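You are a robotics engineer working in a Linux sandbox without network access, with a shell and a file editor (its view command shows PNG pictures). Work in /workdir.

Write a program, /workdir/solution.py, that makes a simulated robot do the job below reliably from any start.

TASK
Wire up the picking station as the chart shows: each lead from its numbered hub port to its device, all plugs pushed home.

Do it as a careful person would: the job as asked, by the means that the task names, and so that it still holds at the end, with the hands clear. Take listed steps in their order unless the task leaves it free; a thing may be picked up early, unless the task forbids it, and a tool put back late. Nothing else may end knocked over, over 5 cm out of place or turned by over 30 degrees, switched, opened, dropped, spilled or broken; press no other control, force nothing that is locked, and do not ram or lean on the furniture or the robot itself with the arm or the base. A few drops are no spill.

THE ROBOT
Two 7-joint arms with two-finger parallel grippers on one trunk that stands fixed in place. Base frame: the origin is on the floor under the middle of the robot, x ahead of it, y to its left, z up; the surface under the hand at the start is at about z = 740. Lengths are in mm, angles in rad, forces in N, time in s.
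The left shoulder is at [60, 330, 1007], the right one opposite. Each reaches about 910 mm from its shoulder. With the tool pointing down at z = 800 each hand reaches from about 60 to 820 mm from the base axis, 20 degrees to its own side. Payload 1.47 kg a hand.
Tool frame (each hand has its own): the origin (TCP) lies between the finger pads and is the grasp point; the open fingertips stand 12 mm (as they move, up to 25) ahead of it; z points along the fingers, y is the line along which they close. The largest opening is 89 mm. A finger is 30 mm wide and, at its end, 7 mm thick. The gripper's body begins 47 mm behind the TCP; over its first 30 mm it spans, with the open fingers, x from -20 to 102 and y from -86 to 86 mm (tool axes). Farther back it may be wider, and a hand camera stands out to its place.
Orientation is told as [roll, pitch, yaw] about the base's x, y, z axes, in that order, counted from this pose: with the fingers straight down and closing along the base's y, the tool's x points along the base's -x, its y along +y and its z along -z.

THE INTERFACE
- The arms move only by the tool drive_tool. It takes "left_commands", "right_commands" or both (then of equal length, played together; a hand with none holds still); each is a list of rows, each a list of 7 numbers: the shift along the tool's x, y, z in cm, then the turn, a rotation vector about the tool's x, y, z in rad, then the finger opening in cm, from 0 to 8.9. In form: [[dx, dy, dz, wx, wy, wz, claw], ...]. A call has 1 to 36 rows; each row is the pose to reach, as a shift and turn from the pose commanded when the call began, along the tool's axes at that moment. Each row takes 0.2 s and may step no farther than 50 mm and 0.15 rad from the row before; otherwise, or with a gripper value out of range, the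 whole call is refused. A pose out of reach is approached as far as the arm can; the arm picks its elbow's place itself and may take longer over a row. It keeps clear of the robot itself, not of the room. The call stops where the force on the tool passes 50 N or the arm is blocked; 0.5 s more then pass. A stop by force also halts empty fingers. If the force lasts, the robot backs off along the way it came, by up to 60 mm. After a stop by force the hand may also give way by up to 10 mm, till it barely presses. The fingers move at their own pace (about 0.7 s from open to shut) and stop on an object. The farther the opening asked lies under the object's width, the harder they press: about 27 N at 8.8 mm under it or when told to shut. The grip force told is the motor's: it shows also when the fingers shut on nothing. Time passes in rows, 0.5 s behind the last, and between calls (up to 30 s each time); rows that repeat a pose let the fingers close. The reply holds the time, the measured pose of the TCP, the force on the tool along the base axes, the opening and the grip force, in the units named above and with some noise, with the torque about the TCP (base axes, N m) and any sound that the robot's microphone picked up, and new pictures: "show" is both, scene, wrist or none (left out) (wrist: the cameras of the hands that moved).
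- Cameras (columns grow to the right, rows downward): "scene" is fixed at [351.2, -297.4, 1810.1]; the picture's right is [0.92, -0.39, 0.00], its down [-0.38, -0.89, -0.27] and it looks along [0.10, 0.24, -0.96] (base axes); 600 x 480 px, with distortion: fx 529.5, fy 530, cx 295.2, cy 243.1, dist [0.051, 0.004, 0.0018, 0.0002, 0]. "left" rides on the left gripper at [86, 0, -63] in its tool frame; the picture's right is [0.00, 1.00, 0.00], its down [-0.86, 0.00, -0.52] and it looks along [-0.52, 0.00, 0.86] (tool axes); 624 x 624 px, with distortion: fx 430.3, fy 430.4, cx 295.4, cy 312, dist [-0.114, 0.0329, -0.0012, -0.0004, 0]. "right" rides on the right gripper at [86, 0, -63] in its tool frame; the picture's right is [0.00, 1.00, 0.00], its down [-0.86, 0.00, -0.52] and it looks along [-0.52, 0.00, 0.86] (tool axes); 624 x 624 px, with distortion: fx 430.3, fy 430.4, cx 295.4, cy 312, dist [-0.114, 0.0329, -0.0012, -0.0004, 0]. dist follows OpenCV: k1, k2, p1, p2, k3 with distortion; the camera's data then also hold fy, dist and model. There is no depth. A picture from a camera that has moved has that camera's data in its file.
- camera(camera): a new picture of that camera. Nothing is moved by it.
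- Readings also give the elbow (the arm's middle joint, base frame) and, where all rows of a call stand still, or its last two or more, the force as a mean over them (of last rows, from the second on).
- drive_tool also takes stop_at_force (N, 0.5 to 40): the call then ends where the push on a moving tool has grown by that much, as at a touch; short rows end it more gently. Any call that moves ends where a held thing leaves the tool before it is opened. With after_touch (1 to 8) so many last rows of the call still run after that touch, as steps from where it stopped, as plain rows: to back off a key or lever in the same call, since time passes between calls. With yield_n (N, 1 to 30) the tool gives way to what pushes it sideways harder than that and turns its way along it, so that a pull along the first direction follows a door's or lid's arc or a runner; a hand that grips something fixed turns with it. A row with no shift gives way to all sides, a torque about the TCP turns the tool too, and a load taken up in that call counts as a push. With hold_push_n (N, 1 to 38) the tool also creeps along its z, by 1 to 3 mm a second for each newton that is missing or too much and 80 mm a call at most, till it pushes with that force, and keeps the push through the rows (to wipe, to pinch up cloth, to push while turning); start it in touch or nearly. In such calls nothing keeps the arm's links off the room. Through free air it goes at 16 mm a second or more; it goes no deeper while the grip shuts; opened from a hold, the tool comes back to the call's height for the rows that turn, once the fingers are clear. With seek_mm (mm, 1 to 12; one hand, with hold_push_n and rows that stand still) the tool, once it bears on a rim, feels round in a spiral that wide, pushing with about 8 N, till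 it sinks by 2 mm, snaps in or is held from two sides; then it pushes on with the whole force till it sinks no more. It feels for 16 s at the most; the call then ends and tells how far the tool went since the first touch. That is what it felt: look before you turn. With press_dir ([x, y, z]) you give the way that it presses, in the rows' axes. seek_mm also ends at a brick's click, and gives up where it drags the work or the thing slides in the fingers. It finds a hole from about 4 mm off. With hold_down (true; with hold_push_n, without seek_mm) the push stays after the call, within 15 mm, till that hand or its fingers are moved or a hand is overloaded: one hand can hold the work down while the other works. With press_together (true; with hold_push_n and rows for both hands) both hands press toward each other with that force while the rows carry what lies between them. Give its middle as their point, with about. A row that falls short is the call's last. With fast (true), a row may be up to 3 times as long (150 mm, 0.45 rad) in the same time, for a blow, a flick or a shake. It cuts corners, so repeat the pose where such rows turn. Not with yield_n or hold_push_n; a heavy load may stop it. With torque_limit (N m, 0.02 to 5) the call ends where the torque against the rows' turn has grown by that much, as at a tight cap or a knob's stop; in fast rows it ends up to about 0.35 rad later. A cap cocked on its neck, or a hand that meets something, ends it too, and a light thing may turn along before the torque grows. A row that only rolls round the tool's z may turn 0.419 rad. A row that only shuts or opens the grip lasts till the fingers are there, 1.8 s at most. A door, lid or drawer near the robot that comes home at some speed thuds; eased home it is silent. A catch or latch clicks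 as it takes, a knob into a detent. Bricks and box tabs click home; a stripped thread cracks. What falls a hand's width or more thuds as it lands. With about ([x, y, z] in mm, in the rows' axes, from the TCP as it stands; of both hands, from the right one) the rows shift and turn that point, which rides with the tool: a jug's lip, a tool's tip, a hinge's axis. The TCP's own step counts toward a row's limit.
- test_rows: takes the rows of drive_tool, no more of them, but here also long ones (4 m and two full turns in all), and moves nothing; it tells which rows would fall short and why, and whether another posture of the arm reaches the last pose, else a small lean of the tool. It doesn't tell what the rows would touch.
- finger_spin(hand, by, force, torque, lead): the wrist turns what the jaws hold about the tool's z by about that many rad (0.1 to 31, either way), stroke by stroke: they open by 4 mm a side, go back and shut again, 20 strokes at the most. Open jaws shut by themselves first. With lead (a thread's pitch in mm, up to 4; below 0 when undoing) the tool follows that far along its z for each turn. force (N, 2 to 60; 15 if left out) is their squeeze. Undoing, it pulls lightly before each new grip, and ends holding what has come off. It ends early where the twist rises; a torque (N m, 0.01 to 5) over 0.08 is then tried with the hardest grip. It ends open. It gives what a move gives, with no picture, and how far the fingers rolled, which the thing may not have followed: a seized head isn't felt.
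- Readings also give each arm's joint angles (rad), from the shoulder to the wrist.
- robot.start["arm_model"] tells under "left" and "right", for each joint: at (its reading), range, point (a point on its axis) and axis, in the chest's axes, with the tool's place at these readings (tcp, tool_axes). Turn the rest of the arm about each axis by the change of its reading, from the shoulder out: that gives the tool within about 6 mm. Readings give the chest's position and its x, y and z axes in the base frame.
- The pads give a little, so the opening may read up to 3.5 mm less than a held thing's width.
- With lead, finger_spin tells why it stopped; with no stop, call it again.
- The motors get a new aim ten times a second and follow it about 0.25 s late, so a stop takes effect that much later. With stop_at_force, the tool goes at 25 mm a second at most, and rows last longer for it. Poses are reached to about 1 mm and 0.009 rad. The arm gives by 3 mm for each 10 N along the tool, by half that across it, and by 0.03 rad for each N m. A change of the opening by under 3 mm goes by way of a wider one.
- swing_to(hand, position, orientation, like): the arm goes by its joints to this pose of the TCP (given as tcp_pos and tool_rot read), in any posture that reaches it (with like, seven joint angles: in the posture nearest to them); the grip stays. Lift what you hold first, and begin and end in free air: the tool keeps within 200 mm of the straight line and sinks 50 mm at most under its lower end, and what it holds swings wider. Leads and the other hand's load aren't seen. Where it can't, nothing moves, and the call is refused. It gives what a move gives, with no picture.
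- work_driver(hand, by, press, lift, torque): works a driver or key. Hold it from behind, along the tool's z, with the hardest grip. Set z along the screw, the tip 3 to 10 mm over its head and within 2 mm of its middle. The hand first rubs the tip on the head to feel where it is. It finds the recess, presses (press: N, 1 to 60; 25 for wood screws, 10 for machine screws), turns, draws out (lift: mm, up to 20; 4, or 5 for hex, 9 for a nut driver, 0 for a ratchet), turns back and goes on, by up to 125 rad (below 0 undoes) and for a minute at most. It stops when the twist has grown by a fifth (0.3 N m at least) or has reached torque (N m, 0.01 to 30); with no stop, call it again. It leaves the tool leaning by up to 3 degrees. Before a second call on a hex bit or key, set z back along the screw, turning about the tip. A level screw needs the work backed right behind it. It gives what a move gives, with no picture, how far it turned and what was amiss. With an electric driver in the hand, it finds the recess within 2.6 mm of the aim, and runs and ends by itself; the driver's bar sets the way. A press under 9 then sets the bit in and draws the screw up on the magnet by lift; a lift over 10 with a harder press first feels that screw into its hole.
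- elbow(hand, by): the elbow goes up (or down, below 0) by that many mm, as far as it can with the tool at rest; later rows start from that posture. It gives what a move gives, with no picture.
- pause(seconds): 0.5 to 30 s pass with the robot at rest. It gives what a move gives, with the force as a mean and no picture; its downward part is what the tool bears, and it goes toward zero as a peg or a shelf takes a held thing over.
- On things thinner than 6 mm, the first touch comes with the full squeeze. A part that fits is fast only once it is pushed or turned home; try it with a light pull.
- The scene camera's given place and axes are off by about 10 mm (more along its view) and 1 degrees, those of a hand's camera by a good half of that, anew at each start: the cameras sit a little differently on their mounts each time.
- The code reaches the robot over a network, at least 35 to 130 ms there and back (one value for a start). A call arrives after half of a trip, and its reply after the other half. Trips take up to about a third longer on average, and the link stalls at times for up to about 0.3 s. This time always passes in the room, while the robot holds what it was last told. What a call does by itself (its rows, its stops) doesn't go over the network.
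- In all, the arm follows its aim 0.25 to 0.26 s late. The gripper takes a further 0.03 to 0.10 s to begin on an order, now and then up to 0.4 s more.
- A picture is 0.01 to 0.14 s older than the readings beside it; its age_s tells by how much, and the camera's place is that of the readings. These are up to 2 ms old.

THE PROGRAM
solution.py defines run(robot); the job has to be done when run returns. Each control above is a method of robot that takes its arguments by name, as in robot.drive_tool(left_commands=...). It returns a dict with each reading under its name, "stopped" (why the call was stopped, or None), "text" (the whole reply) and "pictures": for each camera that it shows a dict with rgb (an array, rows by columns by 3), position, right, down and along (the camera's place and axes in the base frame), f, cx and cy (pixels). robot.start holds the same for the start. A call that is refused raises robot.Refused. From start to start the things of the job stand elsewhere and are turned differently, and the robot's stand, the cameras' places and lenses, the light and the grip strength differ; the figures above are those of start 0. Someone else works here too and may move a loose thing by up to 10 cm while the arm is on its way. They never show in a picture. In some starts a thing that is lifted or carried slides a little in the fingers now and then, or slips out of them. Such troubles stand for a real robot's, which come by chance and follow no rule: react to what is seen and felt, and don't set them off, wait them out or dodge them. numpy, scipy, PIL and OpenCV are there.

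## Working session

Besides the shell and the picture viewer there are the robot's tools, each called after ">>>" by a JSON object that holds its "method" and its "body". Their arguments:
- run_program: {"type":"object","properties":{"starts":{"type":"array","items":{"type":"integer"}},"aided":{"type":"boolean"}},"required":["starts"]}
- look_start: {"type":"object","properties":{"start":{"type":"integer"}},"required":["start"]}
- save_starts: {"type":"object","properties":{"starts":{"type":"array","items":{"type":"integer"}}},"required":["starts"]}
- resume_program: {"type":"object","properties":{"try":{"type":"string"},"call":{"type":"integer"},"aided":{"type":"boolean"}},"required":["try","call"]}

Start 0 reads:
time_s: 0.0
left_tcp_pos: [365.1, 141.4, 1112.0]
left_tool_rot: [0.0, 0.0, 0.0]
left_force: [0.3, -0.1, -0.4]
left_wrist_torque: [-0.01, 0.02, -0.03]
left_width: 88.9
left_grasp_force: 0.0
left_joint angles: [1.051, -0.429, -0.377, 2.007, -0.154, 1.538, -2.431]
left_elbow: [34.7, 406.9, 1293.3]
right_tcp_pos: [345.1, -185.4, 1118.0]
right_tool_rot: [0.0, 0.0, 0.0]
right_force: [0.2, 0.2, 0.5]
right_wrist_torque: [0.0, 0.01, 0.05]
right_width: 88.9
right_grasp_force: 0.0
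right_joint angles: [1.096, -0.588, -0.424, 2.08, -0.23, 1.606, -2.412]
right_elbow: [22.2, -450.9, 1277.8]
chest position: [-0.1, -0.0, 1007.0]
chest axes: [[1.0, 0.0, 0.0], [0.0, 1.0, 0.0], [0.0, 0.0, 1.0]]
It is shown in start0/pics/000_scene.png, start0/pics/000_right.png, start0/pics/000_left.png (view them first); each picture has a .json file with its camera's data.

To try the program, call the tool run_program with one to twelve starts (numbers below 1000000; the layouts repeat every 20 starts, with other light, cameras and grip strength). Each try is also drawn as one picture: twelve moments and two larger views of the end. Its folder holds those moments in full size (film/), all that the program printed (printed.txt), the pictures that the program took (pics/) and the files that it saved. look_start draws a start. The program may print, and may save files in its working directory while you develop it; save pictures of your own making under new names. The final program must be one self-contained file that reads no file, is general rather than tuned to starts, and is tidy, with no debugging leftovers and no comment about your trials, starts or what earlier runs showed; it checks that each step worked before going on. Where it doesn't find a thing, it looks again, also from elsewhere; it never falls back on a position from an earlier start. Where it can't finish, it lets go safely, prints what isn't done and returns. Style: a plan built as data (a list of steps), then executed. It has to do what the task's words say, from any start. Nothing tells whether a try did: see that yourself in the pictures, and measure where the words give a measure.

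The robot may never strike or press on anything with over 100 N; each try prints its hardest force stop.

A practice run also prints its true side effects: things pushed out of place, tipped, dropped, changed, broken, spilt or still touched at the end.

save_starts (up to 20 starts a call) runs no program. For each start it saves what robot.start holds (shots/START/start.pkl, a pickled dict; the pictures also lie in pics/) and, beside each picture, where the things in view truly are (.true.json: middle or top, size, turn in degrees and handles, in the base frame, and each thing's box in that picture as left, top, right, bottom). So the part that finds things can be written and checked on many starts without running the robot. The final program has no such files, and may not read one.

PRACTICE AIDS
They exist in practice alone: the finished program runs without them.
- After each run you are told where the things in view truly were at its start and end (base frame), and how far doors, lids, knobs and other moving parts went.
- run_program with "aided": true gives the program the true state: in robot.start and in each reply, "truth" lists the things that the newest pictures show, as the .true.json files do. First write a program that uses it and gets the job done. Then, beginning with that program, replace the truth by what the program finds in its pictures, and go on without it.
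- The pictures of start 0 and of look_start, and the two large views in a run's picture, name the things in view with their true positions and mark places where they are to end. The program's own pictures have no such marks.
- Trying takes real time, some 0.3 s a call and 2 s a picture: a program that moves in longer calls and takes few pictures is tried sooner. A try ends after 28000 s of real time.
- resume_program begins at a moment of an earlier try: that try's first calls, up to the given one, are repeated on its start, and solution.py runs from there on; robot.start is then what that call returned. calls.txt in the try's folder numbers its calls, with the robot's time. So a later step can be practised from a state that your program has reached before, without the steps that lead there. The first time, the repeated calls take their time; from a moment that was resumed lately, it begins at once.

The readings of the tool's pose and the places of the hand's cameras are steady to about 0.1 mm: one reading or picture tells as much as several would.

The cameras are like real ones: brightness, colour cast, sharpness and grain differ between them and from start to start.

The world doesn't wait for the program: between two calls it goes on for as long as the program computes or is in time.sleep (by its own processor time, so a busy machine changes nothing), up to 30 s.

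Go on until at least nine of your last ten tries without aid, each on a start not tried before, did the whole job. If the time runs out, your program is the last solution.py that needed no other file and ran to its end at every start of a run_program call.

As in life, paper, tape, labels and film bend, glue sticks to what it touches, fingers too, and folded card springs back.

```bash
cd /workdir; ls -laR . | head -50; cat start0/pics/*.json; nproc; free -g; python3 -c "import cv2, scipy, numpy; print(cv2.__version__, scipy.__version__, numpy.__version__)"; pip list 2>/dev/null
```

```text
.:
total 16
drwxr-xr-x  4 agent agent 4096 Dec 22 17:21 .
drwxr-xr-x 22 root  root  4096 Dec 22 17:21 ..
drwxr-xr-x  2 agent agent 4096 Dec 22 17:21 pics
drwxr-xr-x  3 agent agent 4096 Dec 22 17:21 start0

./pics:
total 8
drwxr-xr-x 2 agent agent 4096 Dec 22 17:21 .
drwxr-xr-x 4 agent agent 4096 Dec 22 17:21 ..

./start0:
total 12
drwxr-xr-x 3 agent agent 4096 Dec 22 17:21 .
drwxr-xr-x 4 agent agent 4096 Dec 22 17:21 ..
drwxr-xr-x 2 agent agent 4096 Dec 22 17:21 pics

./start0/pics:
total 1352
drwxr-xr-x 2 agent agent   4096 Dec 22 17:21 .
drwxr-xr-x 3 agent agent   4096 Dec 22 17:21 ..
-rw-r--r-- 1 agent agent    272 Jan  1  1970 000_left.json
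-rw-r--r-- 1 agent agent 465519 Jan  1  1970 000_left.png
-rw-r--r-- 1 agent agent    273 Jan  1  1970 000_right.json
-rw-r--r-- 1 agent agent 474422 Jan  1  1970 000_right.png
-rw-r--r-- 1 agent agent    271 Jan  1  1970 000_scene.json
-rw-r--r-- 1 agent agent 418812 Jan  1  1970 000_scene.png
{"position": [279.9, 141.2, 1173.4], "right": [0.0002, 1.0, 0.0003], "down": [0.8565, -0.0003, 0.5163], "along": [0.5163, 0.0001, -0.8565], "f": 430.3, "cx": 295.4, "cy": 312.0, "fy": 430.4, "dist": [-0.114, 0.0329, -0.0012, -0.0004, 0], "model": "radial", "age_s": 0.045}{"position": [259.6, -184.2, 1181.5], "right": [0.0001, 1.0, 0.0002], "down": [0.8561, -0.0003, 0.5167], "along": [0.5167, 0.0001, -0.8561], "f": 430.3, "cx": 295.4, "cy": 312.0, "fy": 430.4, "dist": [-0.114, 0.0329, -0.0012, -0.0004, 0], "model": "radial", "age_s": 0.028}{"position": [351.2, -297.4, 1810.1], "right": [0.9199, -0.3921, 0.0], "down": [-0.3779, -0.8867, -0.2663], "along": [0.1044, 0.245, -0.9639], "f": 529.5, "cx": 295.2, "cy": 243.1, "fy": 530.0, "dist": [0.051, 0.004, 0.0018, 0.0002, 0], "model": "radial", "age_s": 0.076}2
               total        used        free      shared  buff/cache   available
Mem:               3           0           3           0           0           3
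Swap:              0           0           0
4.12.0 1.16.1 2.3.5
```

View /workdir/start0/pics/000_scene.png

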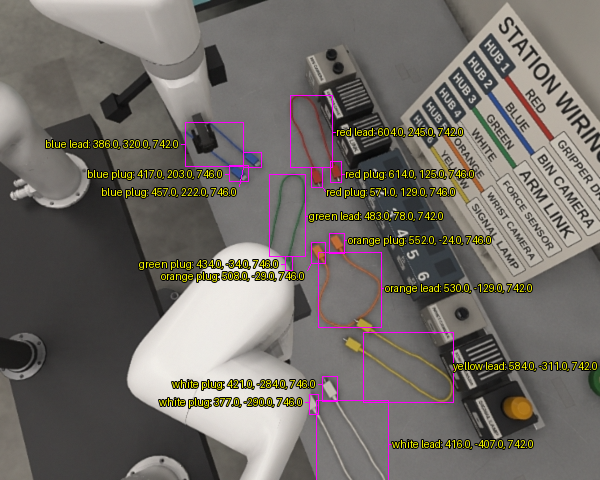

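View /workdir/start0/pics/000_right.png

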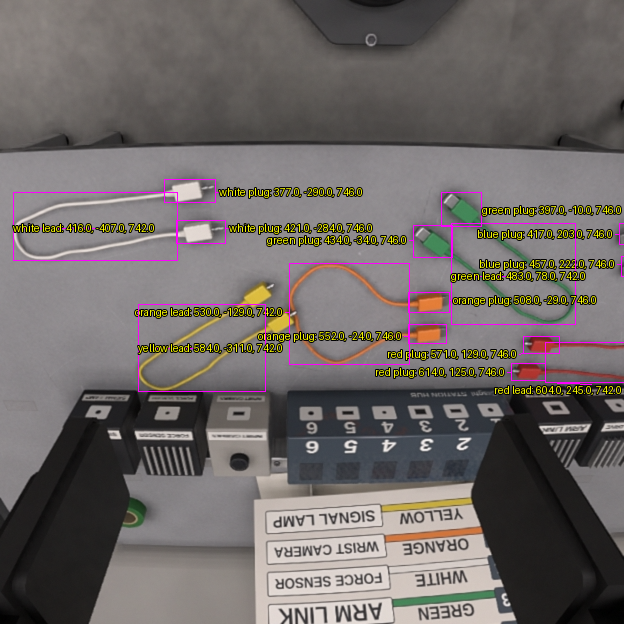

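View /workdir/start0/pics/000_left.png

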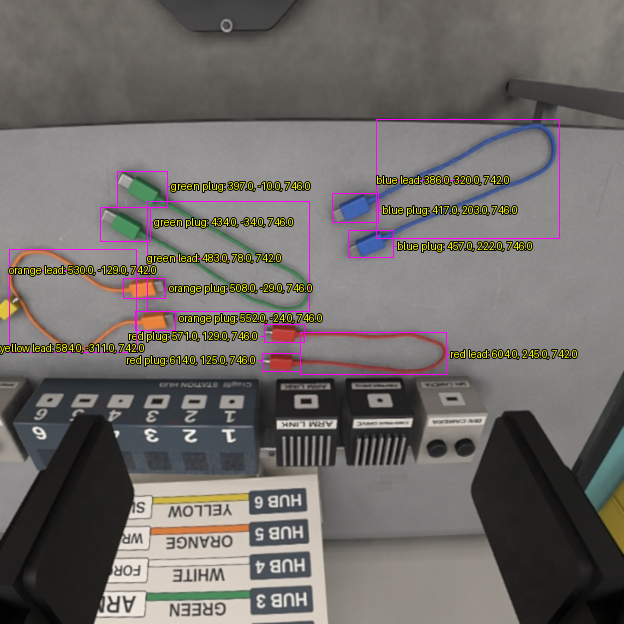

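>>> {"method": "save_starts", "body": {"starts": [0,1,2,3,4,5,6,7,8,9,10,11,12,13,14,15,16,17,18,19]}}

```text
shots/0: start.pkl, pics/000_scene.true.json, pics/000_right.true.json, pics/000_left.true.json
shots/1: start.pkl, pics/000_scene.true.json, pics/000_right.true.json, pics/000_left.true.json
shots/2: start.pkl, pics/000_scene.true.json, pics/000_right.true.json, pics/000_left.true.json
shots/3: start.pkl, pics/000_scene.true.json, pics/000_right.true.json, pics/000_left.true.json
shots/4: start.pkl, pics/000_scene.true.json, pics/000_right.true.json, pics/000_left.true.json
shots/5: start.pkl, pics/000_scene.true.json, pics/000_right.true.json, pics/000_left.true.json
shots/6: start.pkl, pics/000_scene.true.json, pics/000_right.true.json, pics/000_left.true.json
shots/7: start.pkl, pics/000_scene.true.json, pics/000_right.true.json, pics/000_left.true.json
shots/8: start.pkl, pics/000_scene.true.json, pics/000_right.true.json, pics/000_left.true.json
shots/9: start.pkl, pics/000_scene.true.json, pics/000_right.true.json, pics/000_left.true.json
shots/10: start.pkl, pics/000_scene.true.json, pics/000_right.true.json, pics/000_left.true.json
shots/11: start.pkl, pics/000_scene.true.json, pics/000_right.true.json, pics/000_left.true.json
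shots/12: start.pkl, pics/000_scene.true.json, pics/000_right.true.json, pics/000_left.true.json
shots/13: start.pkl, pics/000_scene.true.json, pics/000_right.true.json, pics/000_left.true.json
shots/14: start.pkl, pics/000_scene.true.json, pics/000_right.true.json, pics/000_left.true.json
shots/15: start.pkl, pics/000_scene.true.json, pics/000_right.true.json, pics/000_left.true.json
shots/16: start.pkl, pics/000_scene.true.json, pics/000_right.true.json, pics/000_left.true.json
shots/17: start.pkl, pics/000_scene.true.json, pics/000_right.true.json, pics/000_left.true.json
shots/18: start.pkl, pics/000_scene.true.json, pics/000_right.true.json, pics/000_left.true.json
shots/19: start.pkl, pics/000_scene.true.json, pics/000_right.true.json, pics/000_left.true.json
```

```bash
cd /workdir; ls -la shots/0 shots/0/pics; cat shots/0/pics/000_scene.true.json; echo; python3 -c "
import pickle
d=pickle.load(open('shots/0/start.pkl','rb'))
for k,v in d.items():
    if k=='pictures':
        for c,p in v.items():
            print(c,{a:(b if a!='rgb' else b.shape) for a,b in p.items()})
    else: print(k,':',v)
"
```

```text
shots/0:
total 3144
drwxr-xr-x  3 agent agent    4096 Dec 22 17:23 .
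drwxr-xr-x 22 agent agent    4096 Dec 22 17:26 ..
drwxr-xr-x  2 agent agent    4096 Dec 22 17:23 pics
-rw-r--r--  1 agent agent 3205200 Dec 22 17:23 start.pkl

shots/0/pics:
total 1340
drwxr-xr-x 2 agent agent   4096 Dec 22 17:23 .
drwxr-xr-x 3 agent agent   4096 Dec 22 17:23 ..
-rw-r--r-- 1 agent agent    272 Jan  1  1970 000_left.json
-rw-r--r-- 1 agent agent 465801 Jan  1  1970 000_left.png
-rw-r--r-- 1 agent agent   2882 Jan  1  1970 000_left.true.json
-rw-r--r-- 1 agent agent    273 Jan  1  1970 000_right.json
-rw-r--r-- 1 agent agent 468364 Jan  1  1970 000_right.png
-rw-r--r-- 1 agent agent   2942 Jan  1  1970 000_right.true.json
-rw-r--r-- 1 agent agent    271 Jan  1  1970 000_scene.json
-rw-r--r-- 1 agent agent 397732 Jan  1  1970 000_scene.png
-rw-r--r-- 1 agent agent   2942 Jan  1  1970 000_scene.true.json
{"time_s": 0.0, "things": [{"name": "blue lead", "centre": [386.0, 320.0, 742.0], "corners": [[336.0, 382.0, 742.0], [408.0, 223.0, 746.0], [447.0, 242.0, 746.0], [369.0, 401.0, 742.0]], "top_z": 746.0, "box": [185, 122, 243, 166]}, {"name": "blue plug", "centre": [417.0, 203.0, 746.0], "size": [17.0, 13.0, 47.0], "yaw": -154.0, "tilt": 90, "foot_top_z": [740.0, 753.0], "box": [229, 165, 248, 181]}, {"name": "blue plug", "centre": [457.0, 222.0, 746.0], "size": [17.0, 13.0, 47.0], "yaw": -154.0, "tilt": 90, "foot_top_z": [740.0, 753.0], "box": [243, 152, 261, 167]}, {"name": "red lead", "centre": [604.0, 245.0, 742.0], "corners": [[573.0, 150.0, 746.0], [616.0, 146.0, 746.0], [627.0, 321.0, 742.0], [596.0, 327.0, 742.0]], "top_z": 746.0, "box": [290, 95, 332, 167]}, {"name": "red plug", "centre": [571.0, 129.0, 746.0], "size": [17.0, 13.0, 48.0], "yaw": 175.0, "tilt": 90, "foot_top_z": [740.0, 753.0], "box": [311, 167, 322, 187]}, {"name": "red plug", "centre":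 [614.0, 125.0, 746.0], "size": [17.0, 13.0, 48.0], "yaw": 175.0, "tilt": 90, "foot_top_z": [740.0, 753.0], "box": [330, 161, 341, 182]}, {"name": "green lead", "centre": [483.0, 78.0, 742.0], "corners": [[411.0, 10.0, 746.0], [447.0, -15.0, 746.0], [539.0, 141.0, 742.0], [511.0, 156.0, 742.0]], "top_z": 746.0, "box": [269, 174, 305, 256]}, {"name": "green plug", "centre": [397.0, -10.0, 746.0], "size": [17.0, 13.0, 51.0], "yaw": 146.0, "tilt": 90, "foot_top_z": [740.0, 753.0]}, {"name": "green plug", "centre": [434.0, -34.0, 746.0], "size": [17.0, 13.0, 51.0], "yaw": 146.0, "tilt": 90, "foot_top_z": [740.0, 753.0], "box": [285, 256, 292, 270]}, {"name": "orange lead", "centre": [530.0, -129.0, 742.0], "corners": [[465.0, -133.0, 742.0], [500.0, -189.0, 742.0], [598.0, -138.0, 742.0], [554.0, -45.0, 746.0]], "top_z": 746.0, "box": [318, 252, 381, 327]}, {"name": "orange plug", "centre": [508.0, -29.0, 746.0], "size": [17.0, 13.0, 47.0], "yaw": 7.0, "tilt": 90, "foot_top_z": [740.0, 753.0], "box": [311, 242, 325, 263]}, {"name": "orange plug", "centre": [552.0, -24.0, 746.0], "size": [17.0, 13.0, 47.0], "yaw": 7.0, "tilt": 90, "foot_top_z": [740.0, 753.0], "box": [329, 233, 344, 253]}, {"name": "white lead", "centre": [416.0, -407.0, 742.0], "corners": [[381.0, -314.0, 746.0], [413.0, -489.0, 742.0], [448.0, -484.0, 742.0], [424.0, -308.0, 746.0]], "top_z": 746.0, "box": [316, 400, 388, 489]}, {"name": "white plug", "centre": [377.0, -290.0, 746.0], "size": [17.0, 13.0, 52.0], "yaw": 8.0, "tilt": 90, "foot_top_z": [740.0, 753.0], "box": [309, 394, 318, 414]}, {"name": "white plug", "centre": [421.0, -284.0, 746.0], "size": [17.0, 13.0, 52.0], "yaw": 8.0, "tilt": 90, "foot_top_z": [740.0, 753.0], "box": [322, 376, 337, 401]}, {"name": "yellow lead", "centre": [584.0, -311.0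, 742.0], "corners": [[510.0, -245.0, 746.0], [614.0, -387.0, 742.0], [643.0, -365.0, 742.0], [546.0, -219.0, 746.0]], "top_z": 746.0, "box": [363, 332, 453, 402]}]}
stopped : None
text : time_s: 0.0
left_tcp_pos: [365.1, 141.4, 1112.0]
left_tool_rot: [0.0, 0.0, 0.0]
left_force: [0.3, -0.1, -0.4]
left_wrist_torque: [-0.01, 0.02, -0.03]
left_width: 88.9
left_grasp_force: 0.0
left_joint angles: [1.051, -0.429, -0.377, 2.007, -0.154, 1.538, -2.431]
left_elbow: [34.7, 406.9, 1293.3]
right_tcp_pos: [345.1, -185.4, 1118.0]
right_tool_rot: [0.0, 0.0, 0.0]
right_force: [0.2, 0.2, 0.5]
right_wrist_torque: [0.0, 0.01, 0.05]
right_width: 88.9
right_grasp_force: 0.0
right_joint angles: [1.096, -0.588, -0.424, 2.08, -0.23, 1.606, -2.412]
right_elbow: [22.2, -450.9, 1277.8]
chest position: [-0.1, -0.0, 1007.0]
chest axes: [[1.0, 0.0, 0.0], [0.0, 1.0, 0.0], [0.0, 0.0, 1.0]]
time_s : 0.0
left_tcp_pos : [365.1, 141.4, 1112.0]
left_tool_rot : [0.0, 0.0, 0.0]
left_force : [0.3, -0.1, -0.4]
left_wrist_torque : [-0.01, 0.02, -0.03]
left_width : 88.9
left_grasp_force : 0.0
left_joint angles : [1.051, -0.429, -0.377, 2.007, -0.154, 1.538, -2.431]
left_elbow : [34.7, 406.9, 1293.3]
right_tcp_pos : [345.1, -185.4, 1118.0]
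right_tool_rot : [0.0, 0.0, 0.0]
right_force : [0.2, 0.2, 0.5]
right_wrist_torque : [0.0, 0.01, 0.05]
right_width : 88.9
right_grasp_force : 0.0
right_joint angles : [1.096, -0.588, -0.424, 2.08, -0.23, 1.606, -2.412]
right_elbow : [22.2, -450.9, 1277.8]
chest position : [-0.1, -0.0, 1007.0]
chest axes : [[1.0, 0.0, 0.0], [0.0, 1.0, 0.0], [0.0, 0.0, 1.0]]
scene {'position': array([ 351.2, -297.4, 1810.1]), 'right': array([ 0.9199, -0.3921,  0.    ]), 'down': array([-0.3779, -0.8867, -0.2663]), 'along': array([ 0.1044,  0.245 , -0.9639]), 'f': 529.5, 'cx': 295.2, 'cy': 243.1, 'fy': 530.0, 'dist': array([0.051 , 0.004 , 0.0018, 0.0002, 0.    ]), 'model': 'radial', 'age_s': 0.076, 'rgb': (480, 600, 3)}
right {'position': array([ 259.6, -184.2, 1181.5]), 'right': array([1.e-04, 1.e+00, 2.e-04]), 'down': array([ 8.561e-01, -3.000e-04,  5.167e-01]), 'along': array([ 5.167e-01,  1.000e-04, -8.561e-01]), 'f': 430.3, 'cx': 295.4, 'cy': 312.0, 'fy': 430.4, 'dist': array([-0.114 ,  0.0329, -0.0012, -0.0004,  0.    ]), 'model': 'radial', 'age_s': 0.028, 'rgb': (624, 624, 3)}
left {'position': array([ 279.9,  141.2, 1173.4]), 'right': array([2.e-04, 1.e+00, 3.e-04]), 'down': array([ 8.565e-01, -3.000e-04,  5.163e-01]), 'along': array([ 5.163e-01,  1.000e-04, -8.565e-01]), 'f': 430.3, 'cx': 295.4, 'cy': 312.0, 'fy': 430.4, 'dist': array([-0.114 ,  0.0329, -0.0012, -0.0004,  0.    ]), 'model': 'radial', 'age_s': 0.045, 'rgb': (624, 624, 3)}
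arm_model : {'left': {'at': [1.05086, -0.42918, -0.37734, 2.0073, -0.15411, 1.53694, -2.43142], 'range': [[-3.05433, 3.05433], [-2.02458, 2.05949], [-3.05433, 3.05433], [-0.05236, 3.15905], [-3.05433, 3.05433], [-1.65806, 3.10669], [-3.05433, 3.05433]], 'point': [[60.0, 330.0, 0.0], [60.0, 330.0, 0.0], [-0.6, 435.8, 266.4], [38.3, 406.9, 286.7], [307.5, 191.1, 351.7], [307.5, 191.1, 351.7], [365.1, 141.5, 254.7]], 'axis': [[0.0, 0.0, -1.0], [0.8678, 0.4968, 0.0], [0.2068, -0.3612, -0.9093], [0.6404, 0.7526, -0.1533], [-0.7578, 0.6517, 0.0338], [0.652, 0.7582, 0.0001], [-0.0001, -0.0001, 1.0]], 'slides': [False, False, False, False, False, False, False], 'tcp': [365.1, 141.5, 104.9], 'tool_axes': [[-1.0, 0.0, -0.0001], [0.0, 1.0, 0.0001], [0.0001, 0.0001, -1.0]]}, 'right': {'at': [1.09624, -0.5873, -0.42359, 2.07973, -0.23021, 1.6064, -2.41257], 'range': [[-3.05433, 3.05433], [-2.02458, 2.05949], [-3.05433, 3.05433], [-0.05236, 3.15905], [-3.05433, 3.05433], [-1.65806, 3.10669], [-3.05433, 3.05433]], 'point': [[60.0, -330.0, 0.0], [60.0, -330.0, 0.0], [-14.2, -474.4, 243.9], [23.2, -448.9, 270.4], [288.3, -235.8, 358.0], [288.3, -235.8, 358.0], [345.0, -185.2, 261.0]], 'axis': [[0.0, 0.0, 1.0], [-0.8895, 0.457, 0.0], [-0.2532, -0.4929, 0.8324], [-0.6546, 0.7209, 0.2278], [0.7454, 0.6656, 0.0355], [-0.666, 0.7459, -0.0002], [0.0002, -0.0002, -1.0]], 'slides': [False, False, False, False, False, False, False], 'tcp': [345.0, -185.3, 111.2], 'tool_axes': [[-1.0, 0.0001, -0.0002], [0.0001, 1.0, -0.0002], [0.0002, -0.0002, -1.0]]}}
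```

```bash
cd /workdir; mkdir -p v; python3 -c "
from PIL import Image
for g in range(0,20,6):
    ims=[Image.open(f'shots/{i}/pics/000_scene.png') for i in range(g,min(g+6,20))]
    M=Image.new('RGB',(1800,960))
    for k,im in enumerate(ims): M.paste(im,(k%3*600,k//3*480))
    M.save(f'v/scene{g}.png')
"
```

```text
(no output)
```

View /workdir/v/scene0.png

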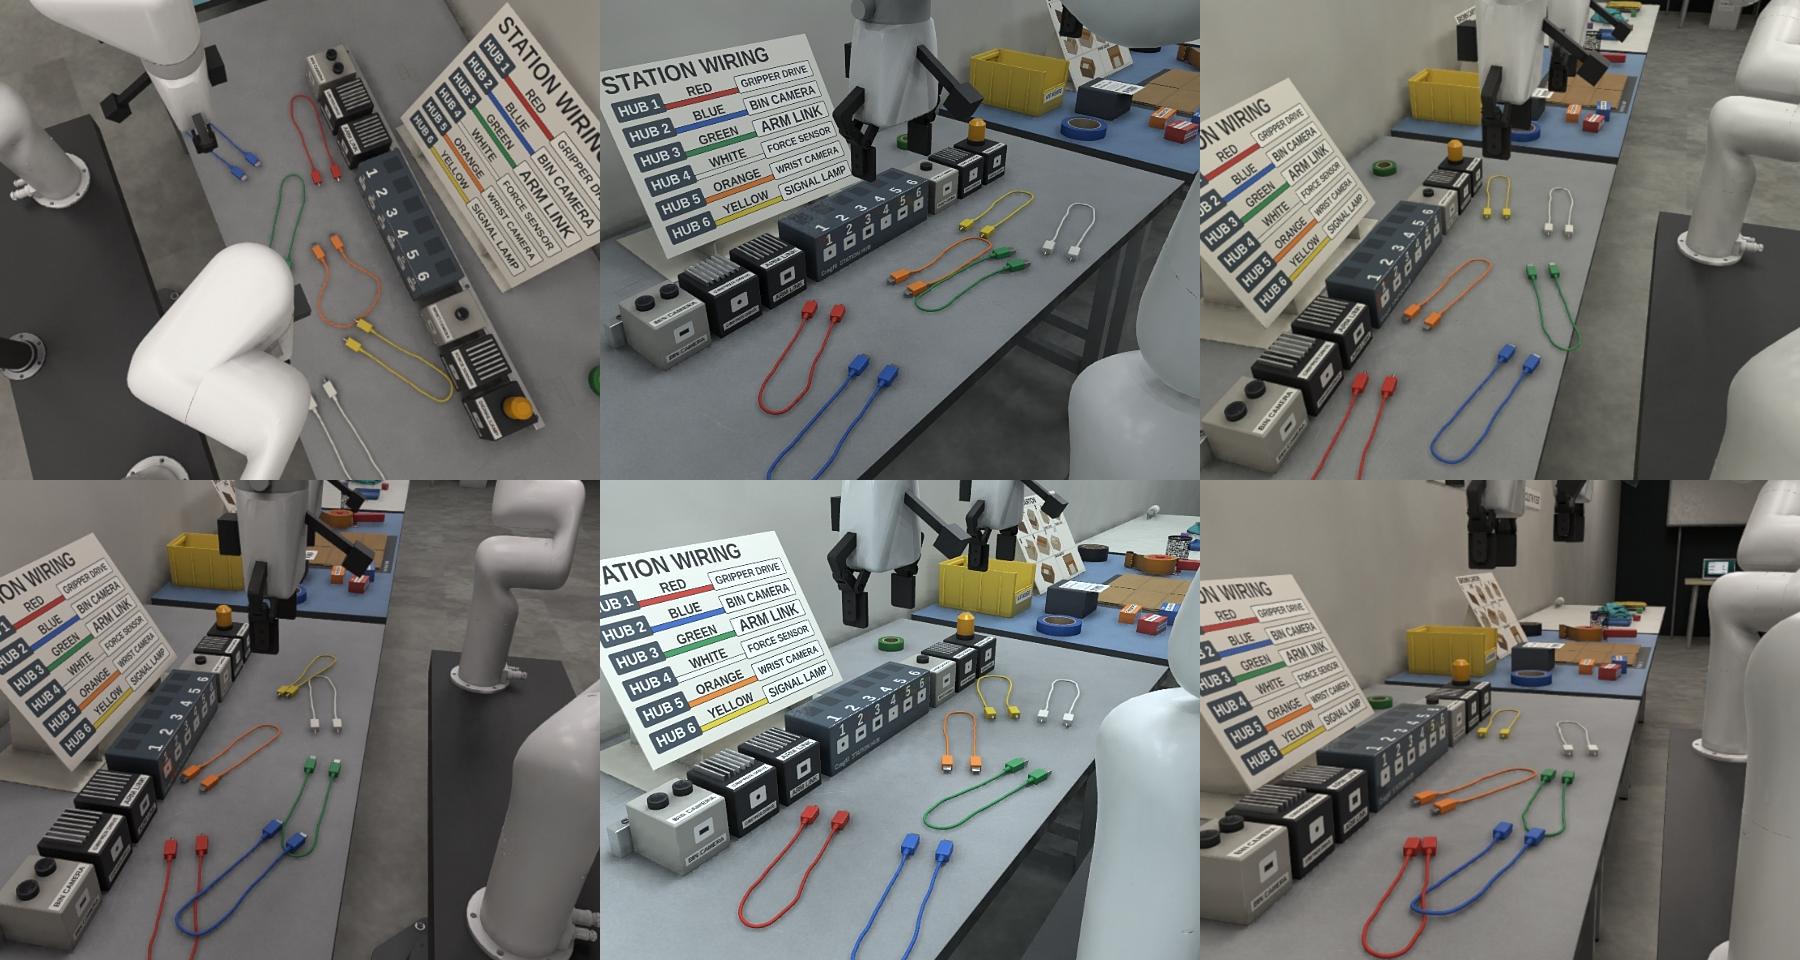

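```bash
cd /workdir; python3 -c "
from PIL import Image
ims=[Image.open(f'shots/{i}/pics/000_scene.png').resize((450,360),Image.LANCZOS) for i in range(6,20)]
M=Image.new('RGB',(1800,1440))
for k,im in enumerate(ims): M.paste(im,(k%4*450,k//4*360))
M.save(f'v/scene6.png')
M=Image.new('RGB',(1872,1248))
for k,i in enumerate([1,3,5]):
    M.paste(Image.open(f'shots/{i}/pics/000_left.png').rotate(180),(k*624,0))
    M.paste(Image.open(f'shots/{i}/pics/000_right.png').rotate(180),(k*624,624))
M.save('v/w.png')
"
```

```text
(no output)
```

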